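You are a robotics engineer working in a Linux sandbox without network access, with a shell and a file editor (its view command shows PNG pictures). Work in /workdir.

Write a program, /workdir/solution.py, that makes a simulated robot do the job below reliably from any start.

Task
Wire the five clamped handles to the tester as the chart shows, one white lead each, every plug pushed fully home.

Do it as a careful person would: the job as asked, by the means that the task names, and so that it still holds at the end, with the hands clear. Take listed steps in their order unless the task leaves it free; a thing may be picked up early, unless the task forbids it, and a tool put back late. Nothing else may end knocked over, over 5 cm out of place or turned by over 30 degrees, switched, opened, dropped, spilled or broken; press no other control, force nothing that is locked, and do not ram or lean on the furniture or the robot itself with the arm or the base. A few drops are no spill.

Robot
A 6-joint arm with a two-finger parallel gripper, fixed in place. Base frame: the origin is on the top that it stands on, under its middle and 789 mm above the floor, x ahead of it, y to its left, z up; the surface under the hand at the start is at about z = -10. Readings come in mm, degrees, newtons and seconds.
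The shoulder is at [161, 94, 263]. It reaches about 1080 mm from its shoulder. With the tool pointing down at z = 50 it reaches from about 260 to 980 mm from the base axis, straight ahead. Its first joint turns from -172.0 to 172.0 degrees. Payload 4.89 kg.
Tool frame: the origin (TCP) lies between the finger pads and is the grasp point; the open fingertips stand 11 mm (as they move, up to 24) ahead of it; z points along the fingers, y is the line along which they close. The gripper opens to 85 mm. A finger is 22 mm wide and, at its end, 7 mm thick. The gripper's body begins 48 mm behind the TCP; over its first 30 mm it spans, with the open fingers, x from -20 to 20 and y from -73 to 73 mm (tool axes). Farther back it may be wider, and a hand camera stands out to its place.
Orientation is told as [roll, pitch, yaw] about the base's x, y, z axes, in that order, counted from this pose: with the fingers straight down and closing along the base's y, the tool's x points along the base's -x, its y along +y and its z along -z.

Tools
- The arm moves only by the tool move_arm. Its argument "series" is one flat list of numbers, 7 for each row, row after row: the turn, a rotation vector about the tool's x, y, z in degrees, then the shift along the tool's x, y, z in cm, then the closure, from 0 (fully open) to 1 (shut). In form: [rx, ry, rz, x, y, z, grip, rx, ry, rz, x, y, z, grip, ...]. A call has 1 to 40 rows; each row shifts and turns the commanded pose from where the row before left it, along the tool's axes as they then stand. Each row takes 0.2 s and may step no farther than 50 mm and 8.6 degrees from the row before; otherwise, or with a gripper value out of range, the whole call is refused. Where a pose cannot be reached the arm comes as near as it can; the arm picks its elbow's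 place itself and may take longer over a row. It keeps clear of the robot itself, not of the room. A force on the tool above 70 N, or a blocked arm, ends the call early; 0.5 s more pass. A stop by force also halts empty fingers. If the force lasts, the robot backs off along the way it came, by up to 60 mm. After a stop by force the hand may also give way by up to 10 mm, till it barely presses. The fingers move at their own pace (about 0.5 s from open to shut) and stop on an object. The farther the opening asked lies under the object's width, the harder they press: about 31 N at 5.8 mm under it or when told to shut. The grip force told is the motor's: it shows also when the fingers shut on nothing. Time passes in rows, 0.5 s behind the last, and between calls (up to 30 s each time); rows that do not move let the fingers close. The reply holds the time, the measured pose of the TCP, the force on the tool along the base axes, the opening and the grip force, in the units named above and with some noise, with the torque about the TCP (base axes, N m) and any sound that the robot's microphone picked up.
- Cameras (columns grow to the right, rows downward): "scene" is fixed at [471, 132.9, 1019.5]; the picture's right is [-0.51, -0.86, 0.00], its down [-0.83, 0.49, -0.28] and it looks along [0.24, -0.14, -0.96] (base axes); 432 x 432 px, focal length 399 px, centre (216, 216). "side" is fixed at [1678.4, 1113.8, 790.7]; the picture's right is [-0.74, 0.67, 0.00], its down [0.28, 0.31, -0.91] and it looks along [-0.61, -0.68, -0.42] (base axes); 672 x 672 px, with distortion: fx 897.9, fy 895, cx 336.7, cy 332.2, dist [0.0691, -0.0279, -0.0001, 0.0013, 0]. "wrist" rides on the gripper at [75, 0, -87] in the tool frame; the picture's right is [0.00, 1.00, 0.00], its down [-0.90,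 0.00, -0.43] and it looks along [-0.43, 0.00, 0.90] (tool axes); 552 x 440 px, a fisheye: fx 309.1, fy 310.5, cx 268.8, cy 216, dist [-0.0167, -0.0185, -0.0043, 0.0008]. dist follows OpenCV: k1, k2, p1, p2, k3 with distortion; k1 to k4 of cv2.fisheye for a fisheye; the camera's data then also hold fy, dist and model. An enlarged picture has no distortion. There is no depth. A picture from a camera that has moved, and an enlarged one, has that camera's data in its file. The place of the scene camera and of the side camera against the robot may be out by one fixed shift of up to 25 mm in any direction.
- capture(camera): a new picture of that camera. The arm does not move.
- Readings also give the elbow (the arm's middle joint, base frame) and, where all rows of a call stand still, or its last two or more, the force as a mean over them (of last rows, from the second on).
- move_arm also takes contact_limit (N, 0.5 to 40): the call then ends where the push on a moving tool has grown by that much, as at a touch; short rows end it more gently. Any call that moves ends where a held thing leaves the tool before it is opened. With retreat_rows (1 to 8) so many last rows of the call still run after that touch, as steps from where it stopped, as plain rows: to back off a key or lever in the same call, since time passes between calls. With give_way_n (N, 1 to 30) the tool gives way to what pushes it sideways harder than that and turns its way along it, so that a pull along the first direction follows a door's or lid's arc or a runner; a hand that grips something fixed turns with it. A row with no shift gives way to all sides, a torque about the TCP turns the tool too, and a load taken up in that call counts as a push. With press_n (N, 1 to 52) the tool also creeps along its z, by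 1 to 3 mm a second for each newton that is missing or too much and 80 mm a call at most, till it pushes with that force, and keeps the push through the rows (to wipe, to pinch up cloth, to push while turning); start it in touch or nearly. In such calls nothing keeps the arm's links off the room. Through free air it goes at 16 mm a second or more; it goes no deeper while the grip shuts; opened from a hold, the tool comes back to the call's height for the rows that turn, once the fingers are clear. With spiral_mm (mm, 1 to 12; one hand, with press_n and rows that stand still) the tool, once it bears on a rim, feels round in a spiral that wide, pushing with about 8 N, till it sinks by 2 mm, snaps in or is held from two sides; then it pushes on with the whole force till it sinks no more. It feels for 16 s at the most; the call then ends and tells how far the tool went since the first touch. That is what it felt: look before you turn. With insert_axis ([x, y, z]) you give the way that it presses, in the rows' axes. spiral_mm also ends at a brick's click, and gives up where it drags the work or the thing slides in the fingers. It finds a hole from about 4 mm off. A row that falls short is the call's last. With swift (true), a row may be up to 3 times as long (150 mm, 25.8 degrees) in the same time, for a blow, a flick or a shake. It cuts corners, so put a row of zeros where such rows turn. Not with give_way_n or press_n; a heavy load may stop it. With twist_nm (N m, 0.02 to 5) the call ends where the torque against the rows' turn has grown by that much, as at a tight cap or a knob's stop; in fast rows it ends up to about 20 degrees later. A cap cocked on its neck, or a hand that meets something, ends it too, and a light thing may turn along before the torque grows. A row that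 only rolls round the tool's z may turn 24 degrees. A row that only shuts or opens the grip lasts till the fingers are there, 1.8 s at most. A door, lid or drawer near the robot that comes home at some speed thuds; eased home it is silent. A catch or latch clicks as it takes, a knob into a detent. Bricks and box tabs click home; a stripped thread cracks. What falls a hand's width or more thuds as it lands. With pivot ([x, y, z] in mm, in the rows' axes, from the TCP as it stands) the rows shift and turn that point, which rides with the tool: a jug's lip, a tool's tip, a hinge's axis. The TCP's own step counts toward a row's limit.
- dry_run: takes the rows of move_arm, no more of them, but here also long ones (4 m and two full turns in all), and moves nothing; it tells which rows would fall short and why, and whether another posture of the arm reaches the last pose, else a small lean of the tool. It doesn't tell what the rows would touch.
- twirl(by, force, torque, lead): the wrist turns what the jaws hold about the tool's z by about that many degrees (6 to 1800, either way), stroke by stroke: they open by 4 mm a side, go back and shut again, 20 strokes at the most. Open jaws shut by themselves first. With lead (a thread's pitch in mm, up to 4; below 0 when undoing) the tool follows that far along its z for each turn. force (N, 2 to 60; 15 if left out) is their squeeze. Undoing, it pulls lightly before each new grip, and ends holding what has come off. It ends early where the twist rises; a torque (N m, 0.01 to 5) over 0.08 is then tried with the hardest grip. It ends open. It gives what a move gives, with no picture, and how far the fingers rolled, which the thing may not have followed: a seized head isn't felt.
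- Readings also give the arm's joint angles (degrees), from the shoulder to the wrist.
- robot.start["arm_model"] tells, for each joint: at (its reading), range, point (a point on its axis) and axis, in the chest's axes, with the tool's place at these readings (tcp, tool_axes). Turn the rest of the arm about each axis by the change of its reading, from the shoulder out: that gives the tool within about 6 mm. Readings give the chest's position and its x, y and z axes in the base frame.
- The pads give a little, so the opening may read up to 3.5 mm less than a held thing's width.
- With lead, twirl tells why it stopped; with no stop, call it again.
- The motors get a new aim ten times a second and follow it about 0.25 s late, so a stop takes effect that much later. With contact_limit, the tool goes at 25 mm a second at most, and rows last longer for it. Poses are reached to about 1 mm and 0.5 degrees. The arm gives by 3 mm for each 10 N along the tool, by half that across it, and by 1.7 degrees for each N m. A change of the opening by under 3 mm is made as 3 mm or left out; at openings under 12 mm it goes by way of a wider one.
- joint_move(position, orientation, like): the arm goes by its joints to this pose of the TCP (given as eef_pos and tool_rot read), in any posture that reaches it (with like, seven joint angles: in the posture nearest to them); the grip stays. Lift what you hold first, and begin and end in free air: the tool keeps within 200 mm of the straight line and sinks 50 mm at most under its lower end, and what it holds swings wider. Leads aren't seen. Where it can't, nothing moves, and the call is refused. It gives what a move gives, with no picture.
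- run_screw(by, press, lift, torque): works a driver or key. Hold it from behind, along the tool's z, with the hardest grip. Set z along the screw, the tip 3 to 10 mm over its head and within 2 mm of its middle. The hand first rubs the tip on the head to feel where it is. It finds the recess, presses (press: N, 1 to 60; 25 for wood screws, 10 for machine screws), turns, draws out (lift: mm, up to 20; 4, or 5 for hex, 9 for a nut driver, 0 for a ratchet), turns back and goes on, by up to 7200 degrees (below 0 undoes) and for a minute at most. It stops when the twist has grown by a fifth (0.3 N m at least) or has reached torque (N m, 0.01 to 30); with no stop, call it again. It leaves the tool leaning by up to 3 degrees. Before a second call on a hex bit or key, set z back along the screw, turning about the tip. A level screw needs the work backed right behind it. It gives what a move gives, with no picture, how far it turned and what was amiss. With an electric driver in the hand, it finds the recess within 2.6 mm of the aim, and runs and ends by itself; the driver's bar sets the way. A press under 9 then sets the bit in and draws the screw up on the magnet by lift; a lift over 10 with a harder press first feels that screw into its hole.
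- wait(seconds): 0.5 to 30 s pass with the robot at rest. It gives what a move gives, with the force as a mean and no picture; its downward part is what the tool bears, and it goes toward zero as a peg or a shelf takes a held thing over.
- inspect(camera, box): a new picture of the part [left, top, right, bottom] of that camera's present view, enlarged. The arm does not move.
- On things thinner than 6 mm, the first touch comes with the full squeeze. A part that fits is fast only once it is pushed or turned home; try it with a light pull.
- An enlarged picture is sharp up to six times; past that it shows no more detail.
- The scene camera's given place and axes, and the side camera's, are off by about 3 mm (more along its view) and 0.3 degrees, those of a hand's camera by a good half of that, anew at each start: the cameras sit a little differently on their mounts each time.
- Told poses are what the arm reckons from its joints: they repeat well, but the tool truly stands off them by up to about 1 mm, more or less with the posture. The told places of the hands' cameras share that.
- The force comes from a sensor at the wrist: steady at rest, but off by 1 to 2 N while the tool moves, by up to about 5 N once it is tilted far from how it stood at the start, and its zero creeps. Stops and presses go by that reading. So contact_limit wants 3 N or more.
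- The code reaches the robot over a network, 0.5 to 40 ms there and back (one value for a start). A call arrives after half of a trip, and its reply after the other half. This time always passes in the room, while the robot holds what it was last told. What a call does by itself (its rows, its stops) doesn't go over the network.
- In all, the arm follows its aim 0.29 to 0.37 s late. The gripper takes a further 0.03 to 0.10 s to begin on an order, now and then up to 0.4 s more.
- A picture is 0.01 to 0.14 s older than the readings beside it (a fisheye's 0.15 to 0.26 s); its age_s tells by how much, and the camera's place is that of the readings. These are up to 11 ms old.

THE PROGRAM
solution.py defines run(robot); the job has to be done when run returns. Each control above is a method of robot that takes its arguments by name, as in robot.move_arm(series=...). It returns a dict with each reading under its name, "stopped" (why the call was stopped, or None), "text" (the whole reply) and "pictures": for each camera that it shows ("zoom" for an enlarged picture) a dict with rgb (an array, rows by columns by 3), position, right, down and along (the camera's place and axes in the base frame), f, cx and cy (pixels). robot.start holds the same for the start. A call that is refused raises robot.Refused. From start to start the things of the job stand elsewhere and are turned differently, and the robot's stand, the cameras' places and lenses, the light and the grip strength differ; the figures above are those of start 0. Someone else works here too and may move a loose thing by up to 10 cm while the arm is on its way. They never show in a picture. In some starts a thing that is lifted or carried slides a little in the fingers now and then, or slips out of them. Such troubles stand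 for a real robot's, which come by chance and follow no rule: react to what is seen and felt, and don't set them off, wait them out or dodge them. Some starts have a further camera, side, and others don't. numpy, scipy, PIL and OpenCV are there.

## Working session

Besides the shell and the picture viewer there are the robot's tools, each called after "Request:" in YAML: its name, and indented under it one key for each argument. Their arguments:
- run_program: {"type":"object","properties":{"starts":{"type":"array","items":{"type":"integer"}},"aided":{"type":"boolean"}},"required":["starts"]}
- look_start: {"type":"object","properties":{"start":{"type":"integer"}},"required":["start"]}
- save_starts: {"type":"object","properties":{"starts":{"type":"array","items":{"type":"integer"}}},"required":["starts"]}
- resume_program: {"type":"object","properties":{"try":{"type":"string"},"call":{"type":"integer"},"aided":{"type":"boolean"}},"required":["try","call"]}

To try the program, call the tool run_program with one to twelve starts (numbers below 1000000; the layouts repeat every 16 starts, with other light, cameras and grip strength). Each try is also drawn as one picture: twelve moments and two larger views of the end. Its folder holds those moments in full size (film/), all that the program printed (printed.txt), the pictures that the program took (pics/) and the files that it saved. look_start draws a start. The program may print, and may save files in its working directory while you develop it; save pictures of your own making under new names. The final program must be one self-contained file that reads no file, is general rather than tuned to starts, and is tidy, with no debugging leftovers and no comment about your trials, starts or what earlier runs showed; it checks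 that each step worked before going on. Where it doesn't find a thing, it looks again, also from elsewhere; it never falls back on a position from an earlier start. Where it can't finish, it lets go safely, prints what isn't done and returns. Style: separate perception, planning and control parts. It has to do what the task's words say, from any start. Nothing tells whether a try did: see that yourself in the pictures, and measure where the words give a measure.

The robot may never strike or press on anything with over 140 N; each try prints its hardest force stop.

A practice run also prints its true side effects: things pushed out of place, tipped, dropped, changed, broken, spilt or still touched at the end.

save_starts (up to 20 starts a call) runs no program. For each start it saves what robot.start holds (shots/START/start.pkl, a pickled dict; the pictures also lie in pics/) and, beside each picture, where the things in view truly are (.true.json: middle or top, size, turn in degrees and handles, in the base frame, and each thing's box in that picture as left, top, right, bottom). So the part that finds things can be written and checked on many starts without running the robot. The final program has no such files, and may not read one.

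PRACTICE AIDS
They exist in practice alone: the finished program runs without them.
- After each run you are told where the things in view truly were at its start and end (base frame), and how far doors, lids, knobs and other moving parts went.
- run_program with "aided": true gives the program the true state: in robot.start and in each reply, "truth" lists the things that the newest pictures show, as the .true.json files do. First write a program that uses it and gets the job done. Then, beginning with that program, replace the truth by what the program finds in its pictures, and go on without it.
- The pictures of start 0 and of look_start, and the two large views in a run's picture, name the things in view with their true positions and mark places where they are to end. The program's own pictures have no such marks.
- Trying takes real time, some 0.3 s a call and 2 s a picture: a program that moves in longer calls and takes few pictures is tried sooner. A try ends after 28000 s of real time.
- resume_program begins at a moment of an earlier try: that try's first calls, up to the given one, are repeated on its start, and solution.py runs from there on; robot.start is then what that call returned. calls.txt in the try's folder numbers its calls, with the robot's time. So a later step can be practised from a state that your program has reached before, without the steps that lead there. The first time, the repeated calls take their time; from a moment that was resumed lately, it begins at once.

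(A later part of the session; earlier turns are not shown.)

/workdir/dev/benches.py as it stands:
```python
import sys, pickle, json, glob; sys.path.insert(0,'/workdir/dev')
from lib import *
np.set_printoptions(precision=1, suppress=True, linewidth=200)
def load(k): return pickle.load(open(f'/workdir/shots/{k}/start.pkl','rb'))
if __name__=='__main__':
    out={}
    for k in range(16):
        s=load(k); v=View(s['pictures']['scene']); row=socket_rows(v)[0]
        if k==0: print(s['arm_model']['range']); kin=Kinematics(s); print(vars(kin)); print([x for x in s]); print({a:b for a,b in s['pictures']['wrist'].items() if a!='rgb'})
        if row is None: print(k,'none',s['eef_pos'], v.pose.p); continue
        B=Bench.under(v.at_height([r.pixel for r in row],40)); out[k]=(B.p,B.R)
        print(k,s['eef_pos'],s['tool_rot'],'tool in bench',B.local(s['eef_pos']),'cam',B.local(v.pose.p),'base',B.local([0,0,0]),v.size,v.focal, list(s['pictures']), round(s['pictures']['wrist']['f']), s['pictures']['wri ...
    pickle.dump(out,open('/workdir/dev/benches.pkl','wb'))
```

```bash
cd /workdir && cat dev/p5b_grasp.py dev/p6_ctl.py
```

```text
# ---- grasps and routes ---------------------------------------------------------------

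OPENING = 26.0
SLANT = 45.0            # a plug is plugged in with the fingers at this angle to its pin
LANE = 105.0            # leads are laid out along this line in front of the tester
HANGING = 430.0         # held this high, a lead hangs free
FRONT = ((-370, 45), (230, 178))
NEAR_END = ((-480, -115), (-115, 178))
FAR_END = ((130, -150), (434, 178))


def spread(bench, area, count=9):
    """A grid of points over an area of the top."""
    xs, ys = np.linspace(*area, count).T
    return bench.world([(x, y, PLUG_WIDTH / 2) for x in xs for y in ys])


def fingers_at(pitch, lean=0.0, opening=OPENING):
    """The tool's pose, in the frame of a lying plug, with the fingers round its body and their
    lowest corner on the top. They point ahead by pitch and sideways by lean."""
    axes = turn([1, 0, 0], lean) @ turn([0, 1, 0], -pitch) @ np.diag([1.0, -1.0, -1.0])
    corners = np.array([(x, y * (opening / 2 + 7), FINGER_TIP) for x in (-11, 11) for y in (-1, 1)])
    grip = np.array([-11 * np.clip(pitch / SLANT, -1, 1), 0.0, FINGER_TIP])
    tool = pose_with(grip, [-6.5 * pitch / SLANT, 0.0, 0.0], axes)
    return tool.shifted(-UP * (tool.world(corners)[:, 2].min() + PLUG_WIDTH / 2))


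@dataclass
class Grasp:
    """A way to take a lead off the top. The plug's pose in the tool is for laying it down."""
    tool: Pose
    held: Pose
    opening: float
    width: float
    clearance: float
    cost: float


def finger_sweep(opening, width):
    """Points of the top that the fingers pass as they close on a thing along x."""
    ys = np.linspace(width / 2 + 3, opening / 2 + 8, 6)
    return np.array([(x, side * y, 0) for x in np.linspace(-12, 12, 13) for y in ys
                     for side in (-1, 1)])


def in_the_way(top, plugs, points):
    """Whether one of the plugs, and whether anything at all, lies at the points."""
    bodies = [np.all(np.abs(plug.local(points)[:, :2]) < (BODY_END + 4, 7.5), axis=1).any()
              for plug in plugs]
    return any(bodies), (top.whiteness(points) > 0.6).sum() > 1


def moving_grasp(space, top, plugs, plug):
    """The best grasp of a plug, or failing that of its cord, for moving it; None if none."""
    holds = [(plug.shifted(plug.R[:, 0] * x), PLUG_WIDTH, abs(x) / 7) for x in (0, -8, 8)]
    holds += [(Pose(plug.cord[i], axes_from(UP, plug.cord[i - 2] - plug.cord[i + 2])),
               CORD_WIDTH, 6 + i / 5) for i in range(5, min(len(plug.cord) - 2, 40), 4)]
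    others, grasps = [other for other in plugs if other is not plug], []
    for (hold, width, cost), play in itertools.product(holds, (14, 8)):
        opening = width + play
        blocked, cluttered = in_the_way(top, others, hold.world(finger_sweep(opening, width)))
        if blocked or cluttered and width == CORD_WIDTH:
            continue
        for flip, pitch, lean in itertools.product((0, 180), (0, 15, -15, 30, -30, 45),
                                                   (0, 7, -7, 14, -14, 21, -21)):
            if width == CORD_WIDTH and abs(lean) > 7:
                continue
            frame = Pose(hold.p, hold.R @ turn(UP, flip))
            held = frame.carrying(fingers_at(pitch)).inverse().carrying(plug)
            grasps.append(Grasp(frame.carrying(fingers_at(pitch, lean, opening)), held, opening,
                                width, CORD_WIDTH * (cluttered and abs(lean) < 14),
                                cost + (play < 14) * (0.5 - abs(lean) / 14) + 2 * cluttered
                                + (lean / 9) ** 2 + (pitch / 25) ** 2))
    if not grasps:
        return None
    fixed, cords = space.room([grasp.tool for grasp in grasps], OPENING)
    above = space.room([grasp.tool.shifted(30 * UP) for grasp in grasps], OPENING)[0]
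    for grasp, spare, cord_room in zip(grasps, np.minimum(fixed, above), cords):
        grasp.cost += np.inf if spare < 1 else max(0, 6 - spare) / 2 + max(0, 25 - cord_room) / 10
    best = min(grasps, key=lambda grasp: grasp.cost)
    return best if best.cost < np.inf else None


def plugging_grasp(space, top, plugs, plug):
    """The slanted grasp with which a plug can be plugged in; None if there is no room for it."""
    fingers = fingers_at(SLANT)
    tool = plug.carrying(fingers)
    fixed, cords = space.room([tool, tool.shifted(40 * UP)], OPENING)
    sweep = plug.world(finger_sweep(OPENING, PLUG_WIDTH) - [6, 0, 0])
    if (fixed.min() < 3 or cords.min() < 15
            or any(in_the_way(top, [other for other in plugs if other is not plug], sweep))):
        return None
    return Grasp(tool, fingers.inverse(), OPENING, PLUG_WIDTH, 0.0, 0.0)


class Routes:
    """Plans where a held plug goes. Stations are (x, y, z, heading, dip) of the plug in bench
    coordinates; at a dip of 90 the pin points down and the hand is on the heading's side."""

    def __init__(self, space, held):
        self.space, self.bench, self.held = space, space.bench, held

    def tool(self, x, y, z, angle, dip=0.0):
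        plug = Pose(np.array([x, y, z], float), turn(UP, angle) @ turn([0, 1, 0], dip))
        return self.bench.carrying(plug).carrying(self.held.inverse())

    def best(self, start, options, step=30.0):
        """The rows of the roomiest of several lists of tool poses, the earlier preferred."""
        best, most = None, -np.inf
        for rank, stations in enumerate(options):
            if self.space.room(stations, PLUG_WIDTH)[0].min() < 0:
                continue
            rows = self.space.sweep([start] + stations, step)
            fixed, cords = self.space.room(rows, PLUG_WIDTH)
            merit = (np.minimum(fixed, 20).mean() + min(fixed.min(), 8)
                     + np.minimum(cords, 30).mean() / 2 - rank / 4)
            if fixed.min() >= 0 and merit > most:
                best, most = rows, merit
        return best

    def aloft(self, start):
        """Draws a lead out and up until it hangs over the lane."""
        x, y, _ = self.bench.local(start.p)
        x = np.clip(x, -240, 210)
        outward = np.cross(level(start.p), UP)
        upright = axes_from(-UP, start.R[:, 0])
        return self.best(start, [
            [Pose(self.bench.world([x, max(y, LANE), 150]), axes_from(-UP, start.R[:, 0])),
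             Pose(self.bench.world([x, LANE, HANGING + 20]), turn(outward, lean) @ upright)]
            for lean in (0, 15, 30, 45)])

    def lay_out(self, start, tail, head):
        """Lays a hanging lead along the lane, its held plug turned towards the tester."""
        def stations(angle):
            slope = [(0, HANGING), (0.12, 330), (0.5, 190), (1, 30)]
            return [self.tool(tail + share * (head - tail), LANE, z, angle) for share, z in slope]

        return self.best(start, [stations(angle) for angle in (-55, -70, -40)])

    def shift(self, start, x, angles):
        """Takes a plug to a place in the lane, low over the top."""
        return self.best(start, [[self.tool(x, LANE, 30, angle)] for angle in angles])

    def to_port(self, start, port):
        """The hand turns high above the cord, which thus trails clear of it, and dips last."""
        x, y, z = self.bench.local(port) + (PIN_END + 6) * UP
        return self.best(start, [
            [self.tool(x - 50, LANE, 170, -90), self.tool(x - 50, 90, 200, 170, 20),
             self.tool(x - 40, 70, 160, angle + 20, 80), self.tool(x - 10, 25, z + 5, angle, 90),
             self.tool(x, y, z, angle, 90)] for angle in (90, 80, 100, 70)])

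    def to_handle(self, start, port, handle):
        """Up in front of the wired leads, over them, and to the handle from behind."""
        x, y, z = self.bench.local(handle) + (PIN_END + 6) * UP
        origin = self.bench.local(port)[0]
        options = []
        for angle, height in itertools.product((-90, -80, -100, -70, -60), (290, 320)):
            back_x, back_y, _ = [x, y, 0] + 20 * heading(angle)
            options.append([self.tool(origin - 60, 80, 200, -100),
                            self.tool((origin + x) / 2, -10, 330, angle, 45),
                            self.tool(back_x, back_y, height, angle, 90),
                            self.tool(back_x, back_y, z + 5, angle, 90),
                            self.tool(x, y, z, angle, 90)])
        return self.best(start, options)


def free_lane(bench, clutter):
    """The stretch of the lane, round the tester's middle, that is free of these points."""
    x, y, _ = bench.local(clutter).T
    x = x[y > 60]
    return max(x[x < 0], default=-380.0), min(x[x >= 0], default=250.0)


# ======================================================================================
# Control
# ======================================================================================

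FULL_OPENING = 85.0


class Setback(Exception):
    """A step did not work as planned."""


class Arm:
    """Moves the tool and keeps track of the commanded pose, from which all rows count."""

    def __init__(self, robot):
        self.robot = robot
        self.sounds = []
        self.note(robot.start)
        self.aim = self.pose
        self.opening = min(self.gap, FULL_OPENING)

    def note(self, reply):
        tilt = Rotation.from_euler("xyz", reply["tool_rot"], degrees=True).as_matrix()
        self.pose = Pose(np.array(reply["eef_pos"], float), tilt @ TOOL_DOWN)
        self.force = np.array(reply["force"], float)
        self.gap = reply["finger_gap"]
        self.sounds += [line for line in reply["text"].splitlines() if line.startswith("heard")]

    def follow(self, poses, still=0, **options):
        """Goes through the poses, one row each; returns why it stopped, or None."""
        poses = list(poses)
        poses += [poses[-1] if poses else self.aim] * still
        closure = 1 - self.opening / FULL_OPENING
        for first in range(0, len(poses), 40):
            series, last = [], self.aim
            for pose in poses[first:first + 40]:
                series += [*last.turn_to(pose), *(last.local(pose.p) / 10), closure]
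                last = pose
            reply = self.robot.move_arm(series=np.round(series, 5).tolist(), **options)
            self.note(reply)
            stopped = "out of reach" if "out of reach" in reply["text"] else reply["stopped"]
            self.aim = self.pose if stopped else last
            if stopped:
                return stopped
        return None

    def travel(self, rows, still=0, **options):
        """Follows planned rows through free air, where any stop is a setback."""
        if not rows:
            raise Setback("there is no clear way for the arm")
        stopped = self.follow(rows, still, **options)
        if stopped:
            raise Setback(f"the arm was stopped: {stopped}")
        if still >= 2:
            self.aim = self.pose

    def line(self, goal, step=40.0):
        return between(self.aim, goal, step, 8.0)

    def shift(self, by, step=40.0, **options):
        self.travel(self.line(self.aim.shifted(by), step), **options)

    def settle(self, goal, tolerance=0.5):
        """Goes to a pose nearby and takes out what the joints' friction leaves over."""
        for _ in range(3):
            self.travel(self.line(goal, 15.0), still=2)
            if norm(self.pose.p - goal.p) < tolerance:
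                return

    def feel(self, by, force=4.0):
        """Creeps on until it touches something; returns whether it did."""
        return self.follow(self.line(self.aim.shifted(by), 1.5), contact_limit=force) is not None

    def give(self, force):
        """How far the tool yields to a force."""
        along = self.pose.R[:, 2]
        return 0.15 * (force + along * (along @ force))

    def set_jaws(self, opening):
        self.opening = opening
        self.follow([], still=1)

    def holds(self, width):
        return self.opening == 0 and abs(self.gap - width) < 2.5


class HandCamera:
    """Takes enlarged pictures with the camera on the hand."""

    def __init__(self, robot, arm):
        self.robot, self.arm = robot, arm
        self.lens = View(robot.start["pictures"]["wrist"])
        self.correction = ORIGIN

    def view_of(self, points):
        pixels = self.lens.pixels_of(self.arm.pose.carrying(CAMERA_MOUNT).local(points))
        pixels = np.clip(pixels, 0, self.lens.size)
        half = np.clip(np.ptp(pixels, axis=0) / 2 + 4, 46, self.lens.size / 2)
        middle = np.clip((pixels.min(0) + pixels.max(0)) / 2, half, self.lens.size - half)
        box = [int(edge) for edge in (*(middle - half), *(middle + half))]
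        return View(self.robot.inspect(camera="wrist", box=box)["pictures"]["zoom"], self.correction)

    def close_up(self, plug):
        return self.view_of(plug.world([(x, y, 0) for x in (-20, 26) for y in (-12, 12)]))

    def map_of(self, bench, area, cell=1.0):
        (left, back), (right, front) = area
        edges = np.linspace(left, right, int((right - left) / 200) + 1 + (right - left < 200))
        views = [self.view_of(spread(bench, ((a, back), (b, front))))
                 for a, b in zip(edges, edges[1:])]
        screens = bench.fixtures() + hand_screens(self.arm.pose, self.arm.gap)
        return TopMap(views, bench, area, cell, screens)
```

```bash
cd /workdir && cat dev/p7_job.py dev/dbg.py dev/build.sh dev/m.py dev/data.py
```

```text
class Job:
    """Does the wiring step by step, and checks each step."""

    SURVEY_VIEWS = [((-20, -50, 480), (100, -50, 0), 0), ((0, -200, 480), (0, 40, 0), 90),
                    ((130, -50, 450), (-40, -20, 0), 135), ((0, 130, 420), (0, 0, 60), 90),
                    ((-120, 60, 450), (20, 0, 40), 65), ((-100, -170, 480), (40, 30, 0), 65),
                    ((100, 80, 430), (-20, 0, 40), 115), ((0, -50, 500), (0, 20, 0), 90)]
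    CHART_VIEWS = [(-250, 140, 350), (-180, 170, 340), (-220, 100, 420)]

    def __init__(self, robot):
        self.robot, self.arm = robot, Arm(robot)
        self.camera = HandCamera(robot, self.arm)
        self.kinematics = Kinematics(robot.start)
        self.bench = self.space = None
        self.ports = self.handles = None        # handles in the order of their ports
        self.lying = {}                         # per area: its last map and the plugs in it
        self.failed_picks = []

    def go(self, goal, still=2):
        self.arm.travel(self.space.way(self.arm.aim, goal, self.arm.gap), still)

    # ---- getting to know the rig -----------------------------------------------------

    def use_bench(self, ports):
        self.bench = Bench.under(ports)
        self.space = Workspace(self.kinematics, self.bench)

    def find_tester(self):
        """Finds the tester roughly with the scene camera, swinging the arm out of its way."""
        self.arm.shift(UP * (400 - self.arm.aim.p[2]))
        raised, view = self.arm.aim, View(self.robot.start["pictures"]["scene"])
        for swing in (None, 0, 30, -25):
            if swing is not None:
                goal = Pose(np.zeros(3), turn(UP, swing)).carrying(raised)
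                self.arm.travel(self.arm.line(goal), still=2)
                view = View(self.robot.capture(camera="scene")["pictures"]["scene"])
            row = port_row(view)
            if row is not None:
                return self.use_bench(view.at_height(row, PORT_HEIGHT - 5))
        raise Setback("the tester was not found")

    def survey(self):
        """Measures the ten sockets with the hand camera and pairs them as the chart says."""
        spots, found = [], None
        rig = self.bench.world(list(itertools.product((-175, 175), (-135, 50), (50, 150))))
        for count, (eye, target, down) in enumerate(self.SURVEY_VIEWS, 1):
            self.go(looking(*self.bench.world([eye, target]), self.bench.R @ heading(down)))
            spots += round_spots(self.camera.view_of(rig))
            found = count >= 4 and survey_sockets(spots, self.bench)
            if found:
                break
        if not found:
            raise Setback("the sockets were not found")
        self.use_bench(found.ports)
        self.camera.correction = found.correction
        self.ports = found.ports
        self.handles = found.handles[pair_by_colour(self.read_chart(), found.colours)]

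    def read_chart(self):
        chart = self.bench.chart()
        corners = chart.world([(x, 0, z) for x in (-140, 140) for z in (0, 260)])
        for eye in self.CHART_VIEWS:
            pose = looking(self.bench.world(eye), chart.world([0, 0, 40]), self.bench.R[:, 1])
            if self.space.room([pose], self.arm.gap)[0][0] > 5:
                self.go(pose)
                colours = chart_colours(self.camera.view_of(corners), self.bench)
                if colours is not None:
                    return colours
        raise Setback("the chart could not be read")

    # ---- finding and moving leads ----------------------------------------------------

    def look_over(self, area, used=None):
        """Maps an area of the top; given the list of poses used so far, from a new one."""
        used = [] if used is None else used
        self.arm.opening = OPENING
        used += self.space.viewpoints(spread(self.bench, area), 400, OPENING, self.arm.aim, used)[:1]
        self.go(used[-1])
        top = self.camera.map_of(self.bench, area)
        self.lying[area] = top, top.plugs()
        return self.lying[area]

    def choose_lead(self):
        """The plug to fetch next: easy to grasp, near the lane, and with a cord that is free."""
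        choices = []
        for top, plugs in self.lying.values():
            for plug in plugs:
                grasp = moving_grasp(self.space, top, plugs, plug)
                if grasp:
                    ends = self.bench.local([end.p for end in (plug, plug.partner) if end])
                    cost = (grasp.cost + norm(ends[:, :2] - [-60, LANE]).min() / 25
                            + 6 * sum(norm(plug.p - place) < 25 for place in self.failed_picks))
                    choices.append((cost, len(choices), (top, plugs, plug)))
        return min(choices)[2] if choices else None

    def approach(self, sighting, planner):
        """Hovers over a plug until a close look agrees with the planned grasp.

        Returns the fresh sighting and its grasp, which is None where the planner has none."""
        grasp = planner(self.space, *sighting)
        for _ in range(4):
            if grasp is None:
                break
            self.arm.opening = OPENING
            self.go(grasp.tool.shifted(30 * UP))
            place = self.bench.local(sighting[2].p)[:2]
            top = self.camera.map_of(self.bench, (place - 60, place + 60), 0.4)
            plugs = top.plugs()
            plug = min(plugs, key=lambda p: norm(p.p - sighting[2].p), default=None)
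            if plug is None or norm(plug.p - sighting[2].p) > 20:
                raise Setback("the plug no longer lies where it was seen")
            sighting, planned = (top, plugs, plug), grasp
            grasp = planner(self.space, *sighting)
            if grasp and norm(grasp.tool.turn_to(planned.tool)) < 25:
                break
        return sighting, grasp

    def close_on(self, grasp):
        """Feels for the top with the open fingers and shuts them just above it."""
        arm = self.arm
        arm.opening = grasp.opening
        arm.travel(self.space.sweep([arm.aim, grasp.tool.shifted(18 * UP)], 20), still=2)
        arm.travel(arm.line(grasp.tool.shifted(14 * UP)))
        arm.feel(-20 * UP)
        height = (arm.pose.p - grasp.tool.p)[2]
        if height > 7:
            raise Setback("the fingers came down on something")
        arm.follow(arm.line(grasp.tool.shifted(UP * (max(height, grasp.clearance or height) + 1))))
        arm.set_jaws(0)
        if not arm.holds(grasp.width):
            arm.set_jaws(grasp.opening)
            raise Setback("the fingers did not close on the lead alone")

    def put_down(self, held):
        """Sets the held plug on the top, lets go, and looks where it has come to lie."""
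        arm = self.arm
        height = self.bench.local(arm.aim.world(held.p))[2] - PLUG_WIDTH / 2
        arm.shift(UP * (7 - height))
        arm.feel(-12 * UP)
        place = arm.pose.world(held.p)
        arm.follow([arm.pose.shifted(UP)])
        arm.set_jaws(OPENING)
        arm.shift(70 * UP, step=25, still=2)
        middle = self.bench.local(place)[:2]
        top = self.camera.map_of(self.bench, (middle - 60, middle + 60), 0.4)
        plugs = [plug for plug in top.plugs()]
        plug = min(plugs, key=lambda p: norm(p.p - place), default=None)
        if plug is None or norm(plug.p - place) > 40:
            raise Setback("the plug is not where it was put down")
        return top, plugs, plug

    def carry(self, rows, width, **options):
        self.arm.travel(rows, **options)
        if not self.arm.holds(width):
            raise Setback("the lead slipped out of the fingers")

    def lay_out_lead(self, port):
        """Fetches a loose lead and lays it along the lane; returns the sighting of its head."""
        sighting = self.choose_lead()
        if sighting is None:
            raise Setback("no loose lead was found")
        chosen = sighting[2]
        self.failed_picks.append(chosen.p)
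        clutter = [np.vstack([plug.p, plug.cord]) for _, plugs in self.lying.values()
                   for plug in plugs if plug not in (chosen, chosen.partner)]
        low, high = free_lane(self.bench, np.vstack([np.zeros((0, 3))] + clutter))
        head = min(max(self.bench.local(port)[0] + 70, low + 360), high - 50, 150)
        tail = min(max(head - 320, low + 50), head - 220)
        _, grasp = self.approach(sighting, moving_grasp)
        if grasp is None:
            raise Setback("there is no room to grasp the lead")
        self.close_on(grasp)
        routes = Routes(self.space, grasp.held)
        self.arm.shift(25 * UP, step=15)
        guard = {} if chosen.partner else {"contact_limit": 8}
        self.carry(routes.aloft(self.arm.aim), grasp.width, **guard)
        self.carry(routes.lay_out(self.arm.aim, tail, head), grasp.width)
        self.failed_picks.pop()
        return self.put_down(grasp.held)

    def take_plug(self, sighting, x, angles):
        """Takes a plug in the slanted grasp, after turning it if need be; returns how it is held."""
        for _ in range(3):
            sighting, grasp = self.approach(sighting, plugging_grasp)
            if grasp:
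                plug = sighting[2]
                lying = resting(plug, nose_up(self.camera.close_up(plug), plug))
                self.close_on(grasp)
                held = self.arm.pose.inverse().carrying(lying)
                flat = np.array([1.0, 0.0, 1.0])
                self.arm.shift(40 * UP, step=15)
                return Pose(held.p * flat, axes_from(held.R[:, 2] * flat, held.R[:, 0] * flat))
            sighting, grasp = self.approach(sighting, moving_grasp)
            if grasp is None:
                break
            self.close_on(grasp)
            self.arm.shift(24 * UP, step=15)
            self.carry(Routes(self.space, grasp.held).shift(self.arm.aim, x, angles), grasp.width)
            sighting = self.put_down(grasp.held)
        raise Setback("there is no room to grasp the plug")

    def find_free_end(self, port):
        """The sighting of the plug whose cord runs to this port."""
        used = []
        for _ in range(3):
            top, plugs = self.look_over(FRONT, used)
            ends = [plug for plug in plugs if plug.partner is None and norm(plug.p - port) < 350]
            if ends:
                return top, plugs, min(ends, key=lambda plug: norm(level(plug.cord[-1] - port)))
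        raise Setback("the lead's other plug was not found")

    # ---- plugging in -----------------------------------------------------------------

    def push_home(self, held, socket, rest):
        """Pushes ever harder while yielding sideways. Returns how deep the pin has gone and
        whether it was heard to snap in."""
        arm, heard, push = self.arm, len(self.arm.sounds), 4.0
        for _ in range(16):
            depth = (socket - arm.pose.carrying(held).world([PIN_END, 0, 0]))[2]
            snapped = any("snap" in sound for sound in arm.sounds[heard:])
            force = arm.force - rest
            centred = norm(level(force)) < 2 + 0.1 * force[2]
            if snapped or force[2] > 48 or (depth < 2.5 and force[2] > 13 and centred):
                break
            push = min(max(push, force[2]) + (8 if depth > 2.5 else 4 * centred), 55)
            arm.follow(arm.line(arm.aim.shifted(arm.give(force - push * UP)), 1.5), still=1)
        arm.follow(arm.line(arm.aim.shifted(arm.give(arm.force - rest)), 5), still=1)
        return depth, snapped

    def plug_in(self, held, socket):
        """Plugs in the held plug, which hovers over the socket, and backs away from it."""
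        arm = self.arm
        plug = arm.pose.carrying(held)
        advance, _ = plug_advance(self.camera.close_up(plug), plug)
        held = held.shifted(held.R[:, 0] * advance)
        outward = unit(level(plug.R[:, 2]))
        for offset in (0, -2.5, 2.5, -5, 5):
            over = Pose(socket + offset * outward + (PIN_END + 2) * UP, axes_from(outward, -UP))
            arm.settle(over.carrying(held.inverse()))
            rest = arm.force
            arm.feel(-12 * UP)
            depth, snapped = self.push_home(held, socket, rest)
            if depth > 3:
                break
            arm.shift(5 * UP)
        else:
            raise Setback("the pin did not find the socket")
        if not snapped:
            arm.set_jaws(20)
            arm.set_jaws(0)
            depth, snapped = self.push_home(held, socket, rest)
        arm.set_jaws(OPENING)
        arm.shift(20 * outward + 8 * UP, step=12, still=2)
        home = Pose(socket + BODY_END * UP, over.R)
        advance, _ = plug_advance(self.camera.close_up(home), home)
        arm.shift(40 * outward + 25 * UP, step=20)
        return snapped, depth, advance

    def wire(self, number):
        port, handle = self.ports[number], self.handles[number]
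        x = self.bench.local(port)[0]
        for area in (NEAR_END, FAR_END):
            if area not in self.lying or self.lying[area][1]:
                self.look_over(area)
        self.lying.pop(FRONT, None)
        held = self.take_plug(self.lay_out_lead(port), min(x + 50, 120), (-70, -90))
        self.carry(Routes(self.space, held).to_port(self.arm.aim, port), PLUG_WIDTH, still=2)
        self.plug_in(held, port)
        held = self.take_plug(self.find_free_end(port), x - 160, (-125, -110))
        self.carry(Routes(self.space, held).to_handle(self.arm.aim, port, handle), PLUG_WIDTH, still=2)
        self.plug_in(held, handle)
        self.space.add_cord(port, handle)


def run(robot):
    job = Job(robot)
    job.find_tester()
    job.survey()
    for number in range(5):
        job.wire(number)


# ------------------------------------------------------------------ development harness
import pickle, time, builtins, functools, sys
np.set_printoptions(precision=1, suppress=True, linewidth=200)
def print(*a):
    with open('log.txt', 'a') as f: builtins.print(*a, file=f)
SKIP = ('t', 'eef_pos', 'tool_rot', 'force', 'moment', 'finger_gap', 'grip_force', 'joint angles', 'elbow', 'mean force', 'stops so far', 'hardest press of base, trunk or arm so far', 'chest position', 'chest axes', "joints allow a turn about the tool's z of")
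class Spy:
    me = None; job = None
    def __init__(s, r):
        s.r = r; s.start = r.start; s.Refused = r.Refused; s.n = 0; s.last = r.start; s.t0 = time.time(); s.tag = ''; s.truth = r.start.get('truth'); Spy.me = s; s.cams = {}
        pickle.dump(r.start, open('start.pkl', 'wb'))
    def __getattr__(s, name):
        f = getattr(s.r, name)
        def g(**kw):
            rep = f(**kw); s.n += 1
            if rep.get('truth') is not None: s.truth = rep['truth']
            if name in ('inspect', 'capture'):
                pic = dict(list(rep['pictures'].values())[0]); pic['rgb'] = np.array(pic['rgb']); pic['truth'] = rep.get('truth'); pic['kw'] = kw
                pic['reading'] = {k: s.last.get(k) for k in ('eef_pos', 'tool_rot', 'finger_gap', 'joint angles', 't')}
                fr = sys._getframe(1)
                while fr.f_code.co_name in ('view_of', 'map_of', 'close_up', '<listcomp>', 'side', 'w', 'watch'): fr = fr.f_back
                s.file = 's%03d_%s_%s.pkl' % (s.n, kw['camera'], fr.f_code.co_name); pickle.dump(pic, open(s.file, 'wb'))
            elif 'eef_pos' in rep:
                s.last = rep; B = Spy.job and Spy.job.bench or ORIGIN
                extra = [l.split('; the commanded')[0].replace('the force on the tool changed by as much as was asked', 'touch') for l in rep['text'].split('\n') if l.split(':')[0] not in SKIP]
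                print('      #%d t%.1f r%.0f n%d' % (s.n, rep['t'], time.time() - s.t0, len(kw.get('series', [])) // 7), kw.get('contact_limit', ''), B.local(rep['eef_pos']), 'F', np.array(rep['force']) @ B.R, 'g', rep['finger_gap'], 'J6', rep['joint angles'][-1], *extra)
            return rep
        return g
    def plugs(s): return [t for t in s.truth or [] if t['name'] == 'white plug']
    def side(s, P, half, cam='side'):
        if cam not in s.cams:
            try: s.cams[cam] = View(s.start['pictures'].get(cam) or s.capture(camera=cam)['pictures'][cam])
            except Exception: s.cams[cam] = None
        v = s.cams[cam]
        if v is None: return
        half = min(half * v.focal[0] / norm(v.pose.p - P), v.size.min() / 2); u, w = np.clip(v.project(P), half, v.size - half)
        return s.inspect(camera=cam, box=[int(u - half), int(w - half), int(u + half), int(w + half)])
def show(x):
    B = Spy.job and Spy.job.bench or ORIGIN
    if isinstance(x, Plug): return 'Plug(%s %.0f cord%d%s)' % (B.local(x.p)[:2], np.degrees(np.arctan2(*(x.R[:, 0] @ B.R)[1::-1])), 0 if x.cord is None else 3 * len(x.cord), '+' if x.partner else '')
    if isinstance(x, Grasp): return 'Grasp(z%s w%d o%d c%d cost%.1f)' % (x.tool.R[:, 2] @ B.R, x.width, x.opening, x.clearance, x.cost)
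    if isinstance(x, Pose): return 'Pose(%s %.1f)' % (x.p, angle_between(x.R[:, 0], UP))
    if isinstance(x, (list, tuple)): return '[%d]' % len(x) if len(x) > 7 else '(' + ' '.join(show(y) for y in x) + ')'
    if isinstance(x, (float, np.floating)): return '%.2f' % x
    if isinstance(x, (np.ndarray, int, str, bool, np.bool_, np.integer, type(None))): return str(x)
    return '.'
DEPTH = [0]
def watch(owner, name, after=None, enter=False):
    f = owner[name] if isinstance(owner, dict) else getattr(owner, name)
    def w(*a, **k):
        pad = ' ' * DEPTH[0]
        if enter: print(pad + '>' + name, '@%d' % Spy.me.n)
        DEPTH[0] += 1; t = time.process_time()
        try: r = f(*a, **k)
        except Setback as e:
            if not hasattr(e, 'told'): e.told = 1; print(pad + '!!SETBACK', name, '@%d' % Spy.me.n, e); overview()
            raise
        finally: DEPTH[0] -= 1
        print(pad + '<' + name, '@%d' % Spy.me.n, show(r), (after and after(a, r)) or '', 'cpu%.1f' % (time.process_time() - t) if time.process_time() - t > 1 and not enter else '')
        return r
    if isinstance(owner, dict): owner[name] = w
    else: setattr(owner, name, w)
def overview(*_):
    if Spy.job.bench and PICTURES:
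        Spy.me.side(Spy.job.bench.world([0, 0, 130]), 330); Spy.me.side(Spy.job.bench.world([0, 0, 80]), 330, 'scene')
def true_plug(a, r):
    plug = a[1]; pickle.dump((plug.p, plug.R, r), open(Spy.me.file + '.arg', 'wb'))
    T = Spy.me.plugs()
    if T: t = min(T, key=lambda t: norm(plug.p - t['centre'])); return 'TRUE %s tilt %s' % (plug.local(t['centre']), t.get('tilt'))
def keep(a, r):
    j = Spy.job; pickle.dump((j.ports, j.handles, j.camera.correction.p, j.camera.correction.R), open('rig.pkl', 'wb'))
    return '%s %s' % (j.bench.local(j.handles)[:, 0], j.camera.correction.p)
PICTURES = True
for n in ('nose_up', 'plug_advance'): watch(globals(), n, true_plug)
watch(Job, 'survey', keep)
for n in ('look_over', 'choose_lead', 'approach', 'close_on', 'put_down', 'find_free_end', 'push_home'): watch(Job, n)
watch(Job, 'carry', lambda a, r: overview() if a[0].arm.pose.R[2, 2] > -0.85 else None)
watch(Job, 'take_plug', enter=True); watch(Job, 'wire', enter=True)
for n in ('lay_out_lead', 'plug_in'): watch(Job, n, overview, True)
_init = Job.__init__
def init(self, robot): Spy.job = self; self.bench = None; _init(self, robot)
Job.__init__ = init
_run = run
def run(robot): _run(Spy(robot))
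#!/bin/bash
cd /workdir; cat dev/p[0-9]*.py > dev/lib.py; cat dev/lib.py "$@" > solution.py; python3 -m py_compile solution.py
#!/usr/bin/env python3
"""montage: m.py out cols size files..."""
import sys,cv2,numpy as np,pickle,os
out,cols,size=sys.argv[1],int(sys.argv[2]),int(sys.argv[3])
ims=[]
for f in sys.argv[4:]:
    im=pickle.load(open(f,'rb'))['rgb'][:,:,::-1].copy() if f.endswith('.pkl') else cv2.imread(f)
    s=size/max(im.shape[:2]); im=cv2.resize(im,None,fx=s,fy=s,interpolation=cv2.INTER_AREA if s<1 else cv2.INTER_CUBIC)
    cv2.putText(im,os.path.basename(f)[:-4],(3,14),0,0.45,(0,255,255),1)
    ims.append(im)
H=max(i.shape[0] for i in ims); W=max(i.shape[1] for i in ims)
ims=[np.pad(i,((0,H-i.shape[0]),(0,W-i.shape[1]),(0,0))) for i in ims]
while len(ims)%cols: ims.append(np.zeros_like(ims[0]))
cv2.imwrite(out,np.vstack([np.hstack(ims[i:i+cols]) for i in range(0,len(ims),cols)]))
import sys,time,os; sys.path.insert(0,'/workdir/dev')
from benches import *
def survey_of(d, fresh=False):
    f=d+'/survey2.pkl'
    if fresh or not os.path.exists(f):
        v=View(pickle.load(open(d+'/start.pkl','rb'))['pictures']['scene']); B=Bench.under(v.at_height(port_row(v),40))
        spots=[s for g in sorted(glob.glob(d+'/s*_rig.pkl')) for s in round_spots(View(pickle.load(open(g,'rb'))))]
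        pickle.dump(survey_sockets(spots,B),open(f,'wb'))
    return pickle.load(open(f,'rb'))
def tool_of(p):
    r=p['reading']; return Pose(np.array(r['eef_pos']), Rotation.from_euler('xyz',r['tool_rot'],degrees=True).as_matrix()@TOOL_DOWN)
def draw(M, plugs):
    im=cv2.cvtColor((M.white*255).astype(np.uint8),cv2.COLOR_GRAY2BGR); im[~M.seen]=(70,30,30)
    px=lambda P: np.int32(np.round(M.frame.local(P)[...,:2]/M.cell))
    for i,p in enumerate(plugs):
        c=[(0,0,255),(0,200,0),(255,100,0),(0,200,255),(255,0,255),(255,255,0)][i%6]
        cv2.polylines(im,[px(p.world([[12,6,0],[21,0,0],[12,-6,0],[-12,-6,0],[-12,6,0]]))],True,c)
        cv2.polylines(im,[px(p.cord)],False,c)
        cv2.putText(im,'%d>%s %d'%(i,plugs.index(p.partner) if p.partner else '-',3*len(p.cord)),tuple(int(a) for a in px(p.world([30,0,0]))-[20,0]),0,0.33,c)
    return im
def tile(ims,cols,out='/workdir/v/a.png'):
    H=max(i.shape[0] for i in ims); W=max(i.shape[1] for i in ims)
    ims=[np.pad(i,((0,H-i.shape[0]+2),(0,W-i.shape[1]+2),(0,0)),constant_values=90) for i in ims]
    while len(ims)%cols: ims.append(0*ims[0])
    cv2.imwrite(out,np.vstack([np.hstack(ims[i:i+cols]) for i in range(0,len(ims),cols)]))
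```

View /workdir/start0/pics/000_side.png

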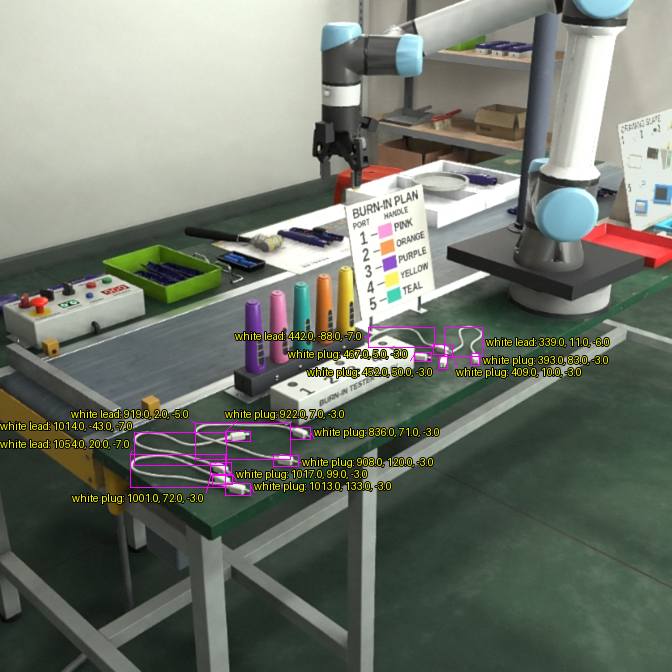

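```bash
cd /workdir && dev/build.sh dev/dbg.py && echo ok
```

```text
ok
```

Request:
run_program:
  starts: [32,33,36,39]
  aided: true

```text
start 32: the program crashed; ended at 157 s after 91 calls; force stops 0; side effects: bi lead5 is still touched; picture: runs/010_start32/film.png
truly, at the start (base frame, mm): white lead middle [1053.0, 20.0, -7.0]; white plug middle [1012.0, 134.0, -3.0], turned -154.0 degrees; white plug middle [1017.0, 99.0, -3.0], turned -172.0 degrees; white lead middle [1014.0, -43.0, -7.0]; white plug middle [1001.0, 72.0, -3.0], turned -172.0 degrees; white plug middle [922.0, 7.0, -3.0], turned -109.0 degrees; white lead middle [919.0, 2.0, -5.0]; white plug middle [908.0, 120.0, -3.0], turned -149.0 degrees; white plug middle [836.0, 71.0, -3.0], turned -169.0 degrees; white lead middle [442.0, -88.0, -7.0]; white plug middle [467.0, 3.0, -3.0], turned -145.0 degrees; white plug middle [409.0, 10.0, -3.0], turned -174.0 degrees; white lead middle [338.0, 11.0, -6.0]; white plug middle [452.0, 50.0, -3.0], turned 119.0 degrees; white plug middle [392.0, 81.0, -3.0], turned 133.0 degrees
truly, at the end (base frame, mm): white lead middle [1053.0, 20.0, -7.0]; white plug middle [1012.0, 134.0, -3.0], turned -154.0 degrees; white plug middle [1017.0, 99.0, -3.0], turned -172.0 degrees; white lead middle [947.0, -28.0, -7.0]; white plug middle [1001.0, 73.0, -3.0], turned -177.0 degrees; white plug middle [846.0, 61.0, -3.0], turned -136.0 degrees; white lead middle [781.0, 82.0, -3.0]; white plug middle [923.0, 132.0, -3.0], turned 164.0 degrees; white plug middle [617.0, 82.0, -3.0], turned -46.0 degrees; white lead middle [440.0, -87.0, -7.0]; white plug middle [467.0, 3.0, -3.0], turned -147.0 degrees; white plug middle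 [403.0, 15.0, -3.0], turned -177.0 degrees; white lead middle [677.0, 65.0, 21.0]; white plug middle [785.0, -11.0, 53.0], turned -175.0 degrees; white plug middle [580.0, 177.0, -46.0], turned -130.0 degrees
Traceback (most recent call last):
  File "solution.py", line 1446, in run
    def run(robot): _run(Spy(robot))
                    ~~~~^^^^^^^^^^^^
  File "solution.py", line 1360, in run
    job.wire(number)
    ~~~~~~~~^^^^^^^^
  File "solution.py", line 1416, in w
    try: r = f(*a, **k)
             ~^^^^^^^^^
  File "solution.py", line 1349, in wire
    held = self.take_plug(self.find_free_end(port), x - 160, (-125, -110))
  File "solution.py", line 1416, in w
    try: r = f(*a, **k)
             ~^^^^^^^^^
  File "solution.py", line 1276, in take_plug
    self.close_on(grasp)
    ~~~~~~~~~~~~~^^^^^^^
  File "solution.py", line 1416, in w
    try: r = f(*a, **k)
             ~^^^^^^^^^
  File "solution.py", line 1207, in close_on
    raise Setback("the fingers came down on something")
<run_path>.Setback: the fingers came down on something

start 33: the program crashed; ended at 133 s after 69 calls; force stops 0; side effects: none; picture: runs/010_start33/film.png
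truly, at the start (base frame, mm): white lead middle [681.0, -787.0, -3.0]; white plug middle [772.0, -755.0, 0.0], turned 137.0 degrees; white plug middle [762.0, -701.0, 0.0], turned 138.0 degrees; white lead middle [632.0, -687.0, -2.0]; white plug middle [741.0, -642.0, 0.0], turned 103.0 degrees; white plug middle [693.0, -612.0, 0.0], turned 122.0 degrees; white lead middle [569.0, -684.0, -1.0]; white plug middle [632.0, -631.0, 1.0], turned 118.0 degrees; white plug middle [658.0, -609.0, 0.0], turned 117.0 degrees; white lead middle [238.0, -373.0, -3.0]; white plug middle [329.0, -309.0, 0.0], turned 122.0 degrees; white plug middle [287.0, -303.0, 0.0], turned 148.0 degrees; white lead middle [107.0, -369.0, -4.0]; white plug middle [183.0, -322.0, 0.0], turned 145.0 degrees; white plug middle [174.0, -266.0, 0.0], turned 121.0 degrees
truly, at the end (base frame, mm): white lead middle [681.0, -787.0, -3.0]; white plug middle [772.0, -755.0, 0.0], turned 137.0 degrees; white plug middle [762.0, -701.0, 0.0], turned 138.0 degrees; white lead middle [632.0, -687.0, -2.0]; white plug middle [741.0, -642.0, 0.0], turned 103.0 degrees; white plug middle [693.0, -612.0, 0.0], turned 122.0 degrees; white lead middle [569.0, -684.0, -1.0]; white plug middle [632.0, -631.0, 1.0], turned 118.0 degrees; white plug middle [658.0, -609.0, 0.0], turned 117.0 degrees; white lead middle [487.0, -417.0, -1.0]; white plug middle [584.0, -522.0, 3.0], turned -15.0 degrees; white plug middle [411.0, -279.0, 0.0], turned -138.0 degrees; white lead middle [107.0, -369.0, -4.0]; white plug middle [183.0, -322.0, 0.0], turned 145.0 degrees; white plug middle [174.0, -266.0, 0.0], turned 121.0 degrees
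Traceback (most recent call last):
  File "solution.py", line 1446, in run
    def run(robot): _run(Spy(robot))
                    ~~~~^^^^^^^^^^^^
  File "solution.py", line 1360, in run
    job.wire(number)
    ~~~~~~~~^^^^^^^^
  File "solution.py", line 1416, in w
    try: r = f(*a, **k)
             ~^^^^^^^^^
  File "solution.py", line 1346, in wire
    held = self.take_plug(self.lay_out_lead(port), min(x + 50, 120), (-70, -90))
  File "solution.py", line 1416, in w
    try: r = f(*a, **k)
             ~^^^^^^^^^
  File "solution.py", line 1276, in take_plug
    self.close_on(grasp)
    ~~~~~~~~~~~~~^^^^^^^
  File "solution.py", line 1416, in w
    try: r = f(*a, **k)
             ~^^^^^^^^^
  File "solution.py", line 1212, in close_on
    raise Setback("the fingers did not close on the lead alone")
<run_path>.Setback: the fingers did not close on the lead alone

start 36: the program crashed; ended at 155 s after 93 calls; force stops 0; side effects: none; picture: runs/010_start36/film.png
truly, at the start (base frame, mm): white lead middle [1044.0, -83.0, 3.0]; white plug middle [1075.0, 22.0, 6.0], turned 172.0 degrees; white plug middle [1036.0, 23.0, 6.0], turned 174.0 degrees; white lead middle [1002.0, -68.0, 3.0]; white plug middle [994.0, 40.0, 6.0], turned -170.0 degrees; white plug middle [956.0, 30.0, 6.0], turned -164.0 degrees; white lead middle [853.0, -45.0, 2.0]; white plug middle [868.0, 43.0, 6.0], turned 153.0 degrees; white plug middle [868.0, 64.0, 6.0], turned 136.0 degrees; white lead middle [416.0, -65.0, 2.0]; white plug middle [458.0, -3.0, 6.0], turned -137.0 degrees; white plug middle [407.0, 59.0, 6.0], turned -174.0 degrees; white lead middle [351.0, -206.0, 2.0]; white plug middle [431.0, -144.0, 6.0], turned 107.0 degrees; white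 plug middle [331.0, -85.0, 6.0], turned -180.0 degrees
truly, at the end (base frame, mm): white lead middle [1044.0, -83.0, 3.0]; white plug middle [1075.0, 22.0, 6.0], turned 172.0 degrees; white plug middle [1036.0, 23.0, 6.0], turned 174.0 degrees; white lead middle [1002.0, -68.0, 3.0]; white plug middle [994.0, 40.0, 6.0], turned -170.0 degrees; white plug middle [956.0, 30.0, 6.0], turned -164.0 degrees; white lead middle [853.0, -45.0, 2.0]; white plug middle [868.0, 43.0, 6.0], turned 153.0 degrees; white plug middle [868.0, 64.0, 6.0], turned 136.0 degrees; white lead middle [655.0, 136.0, -8.0]; white plug middle [787.0, 56.0, 8.0], turned -157.0 degrees; white plug middle [505.0, 77.0, 6.0], turned 117.0 degrees; white lead middle [351.0, -206.0, 2.0]; white plug middle [431.0, -144.0, 6.0], turned 107.0 degrees; white plug middle [331.0, -85.0, 6.0], turned -180.0 degrees
Traceback (most recent call last):
  File "solution.py", line 1446, in run
    def run(robot): _run(Spy(robot))
                    ~~~~^^^^^^^^^^^^
  File "solution.py", line 1360, in run
    job.wire(number)
    ~~~~~~~~^^^^^^^^
  File "solution.py", line 1416, in w
    try: r = f(*a, **k)
             ~^^^^^^^^^
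  File "solution.py", line 1346, in wire
    held = self.take_plug(self.lay_out_lead(port), min(x + 50, 120), (-70, -90))
  File "solution.py", line 1416, in w
    try: r = f(*a, **k)
             ~^^^^^^^^^
  File "solution.py", line 1280, in take_plug
    raise Setback("there is no room to grasp the plug")
<run_path>.Setback: there is no room to grasp the plug

start 39: the program crashed; ended at 163 s after 93 calls; force stops 0; side effects: none; picture: runs/010_start39/film.png
truly, at the start (base frame, mm): white lead middle [1062.0, -9.0, -6.0]; white plug middle [1061.0, 95.0, -3.0], turned -155.0 degrees; white plug middle [1041.0, 83.0, -4.0], turned -165.0 degrees; white lead middle [970.0, 78.0, -7.0]; white plug middle [1031.0, 176.0, -4.0], turned 168.0 degrees; white plug middle [981.0, 178.0, -4.0], turned 156.0 degrees; white lead middle [942.0, 104.0, -4.0]; white plug middle [888.0, 200.0, -4.0], turned -127.0 degrees; white plug middle [835.0, 147.0, -4.0], turned -127.0 degrees; white lead middle [373.0, -9.0, -7.0]; white plug middle [450.0, 68.0, -4.0], turned 145.0 degrees; white plug middle [417.0, 90.0, -4.0], turned 146.0 degrees; white lead middle [443.0, 91.0, -1.0]; white plug middle [399.0, 195.0, -4.0], turned 167.0 degrees; white plug middle [382.0, 140.0, -4.0], turned -109.0 degrees
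truly, at the end (base frame, mm): white lead middle [1062.0, -9.0, -6.0]; white plug middle [1061.0, 95.0, -3.0], turned -155.0 degrees; white plug middle [1041.0, 83.0, -4.0], turned -165.0 degrees; white lead middle [970.0, 78.0, -7.0]; white plug middle [1031.0, 176.0, -4.0], turned 168.0 degrees; white plug middle [981.0, 178.0, -4.0], turned 156.0 degrees; white lead middle [942.0, 104.0, -4.0]; white plug middle [888.0, 200.0, -4.0], turned -127.0 degrees; white plug middle [835.0, 147.0, -4.0], turned -127.0 degrees; white lead middle [373.0, -9.0, -7.0]; white plug middle [450.0, 68.0, -4.0], turned 145.0 degrees; white plug middle [417.0, 90.0, -4.0], turned 146.0 degrees; white lead middle [628.0, 160.0, -5.0]; white plug middle [786.0, 165.0, -2.0], turned 49.0 degrees; white plug middle [474.0, 211.0, -4.0], turned -86.0 degrees
Traceback (most recent call last):
  File "solution.py", line 1446, in run
    def run(robot): _run(Spy(robot))
                    ~~~~^^^^^^^^^^^^
  File "solution.py", line 1360, in run
    job.wire(number)
    ~~~~~~~~^^^^^^^^
  File "solution.py", line 1416, in w
    try: r = f(*a, **k)
             ~^^^^^^^^^
  File "solution.py", line 1346, in wire
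    held = self.take_plug(self.lay_out_lead(port), min(x + 50, 120), (-70, -90))
  File "solution.py", line 1416, in w
    try: r = f(*a, **k)
             ~^^^^^^^^^
  File "solution.py", line 1280, in take_plug
    raise Setback("there is no room to grasp the plug")
<run_path>.Setback: there is no room to grasp the plug
```

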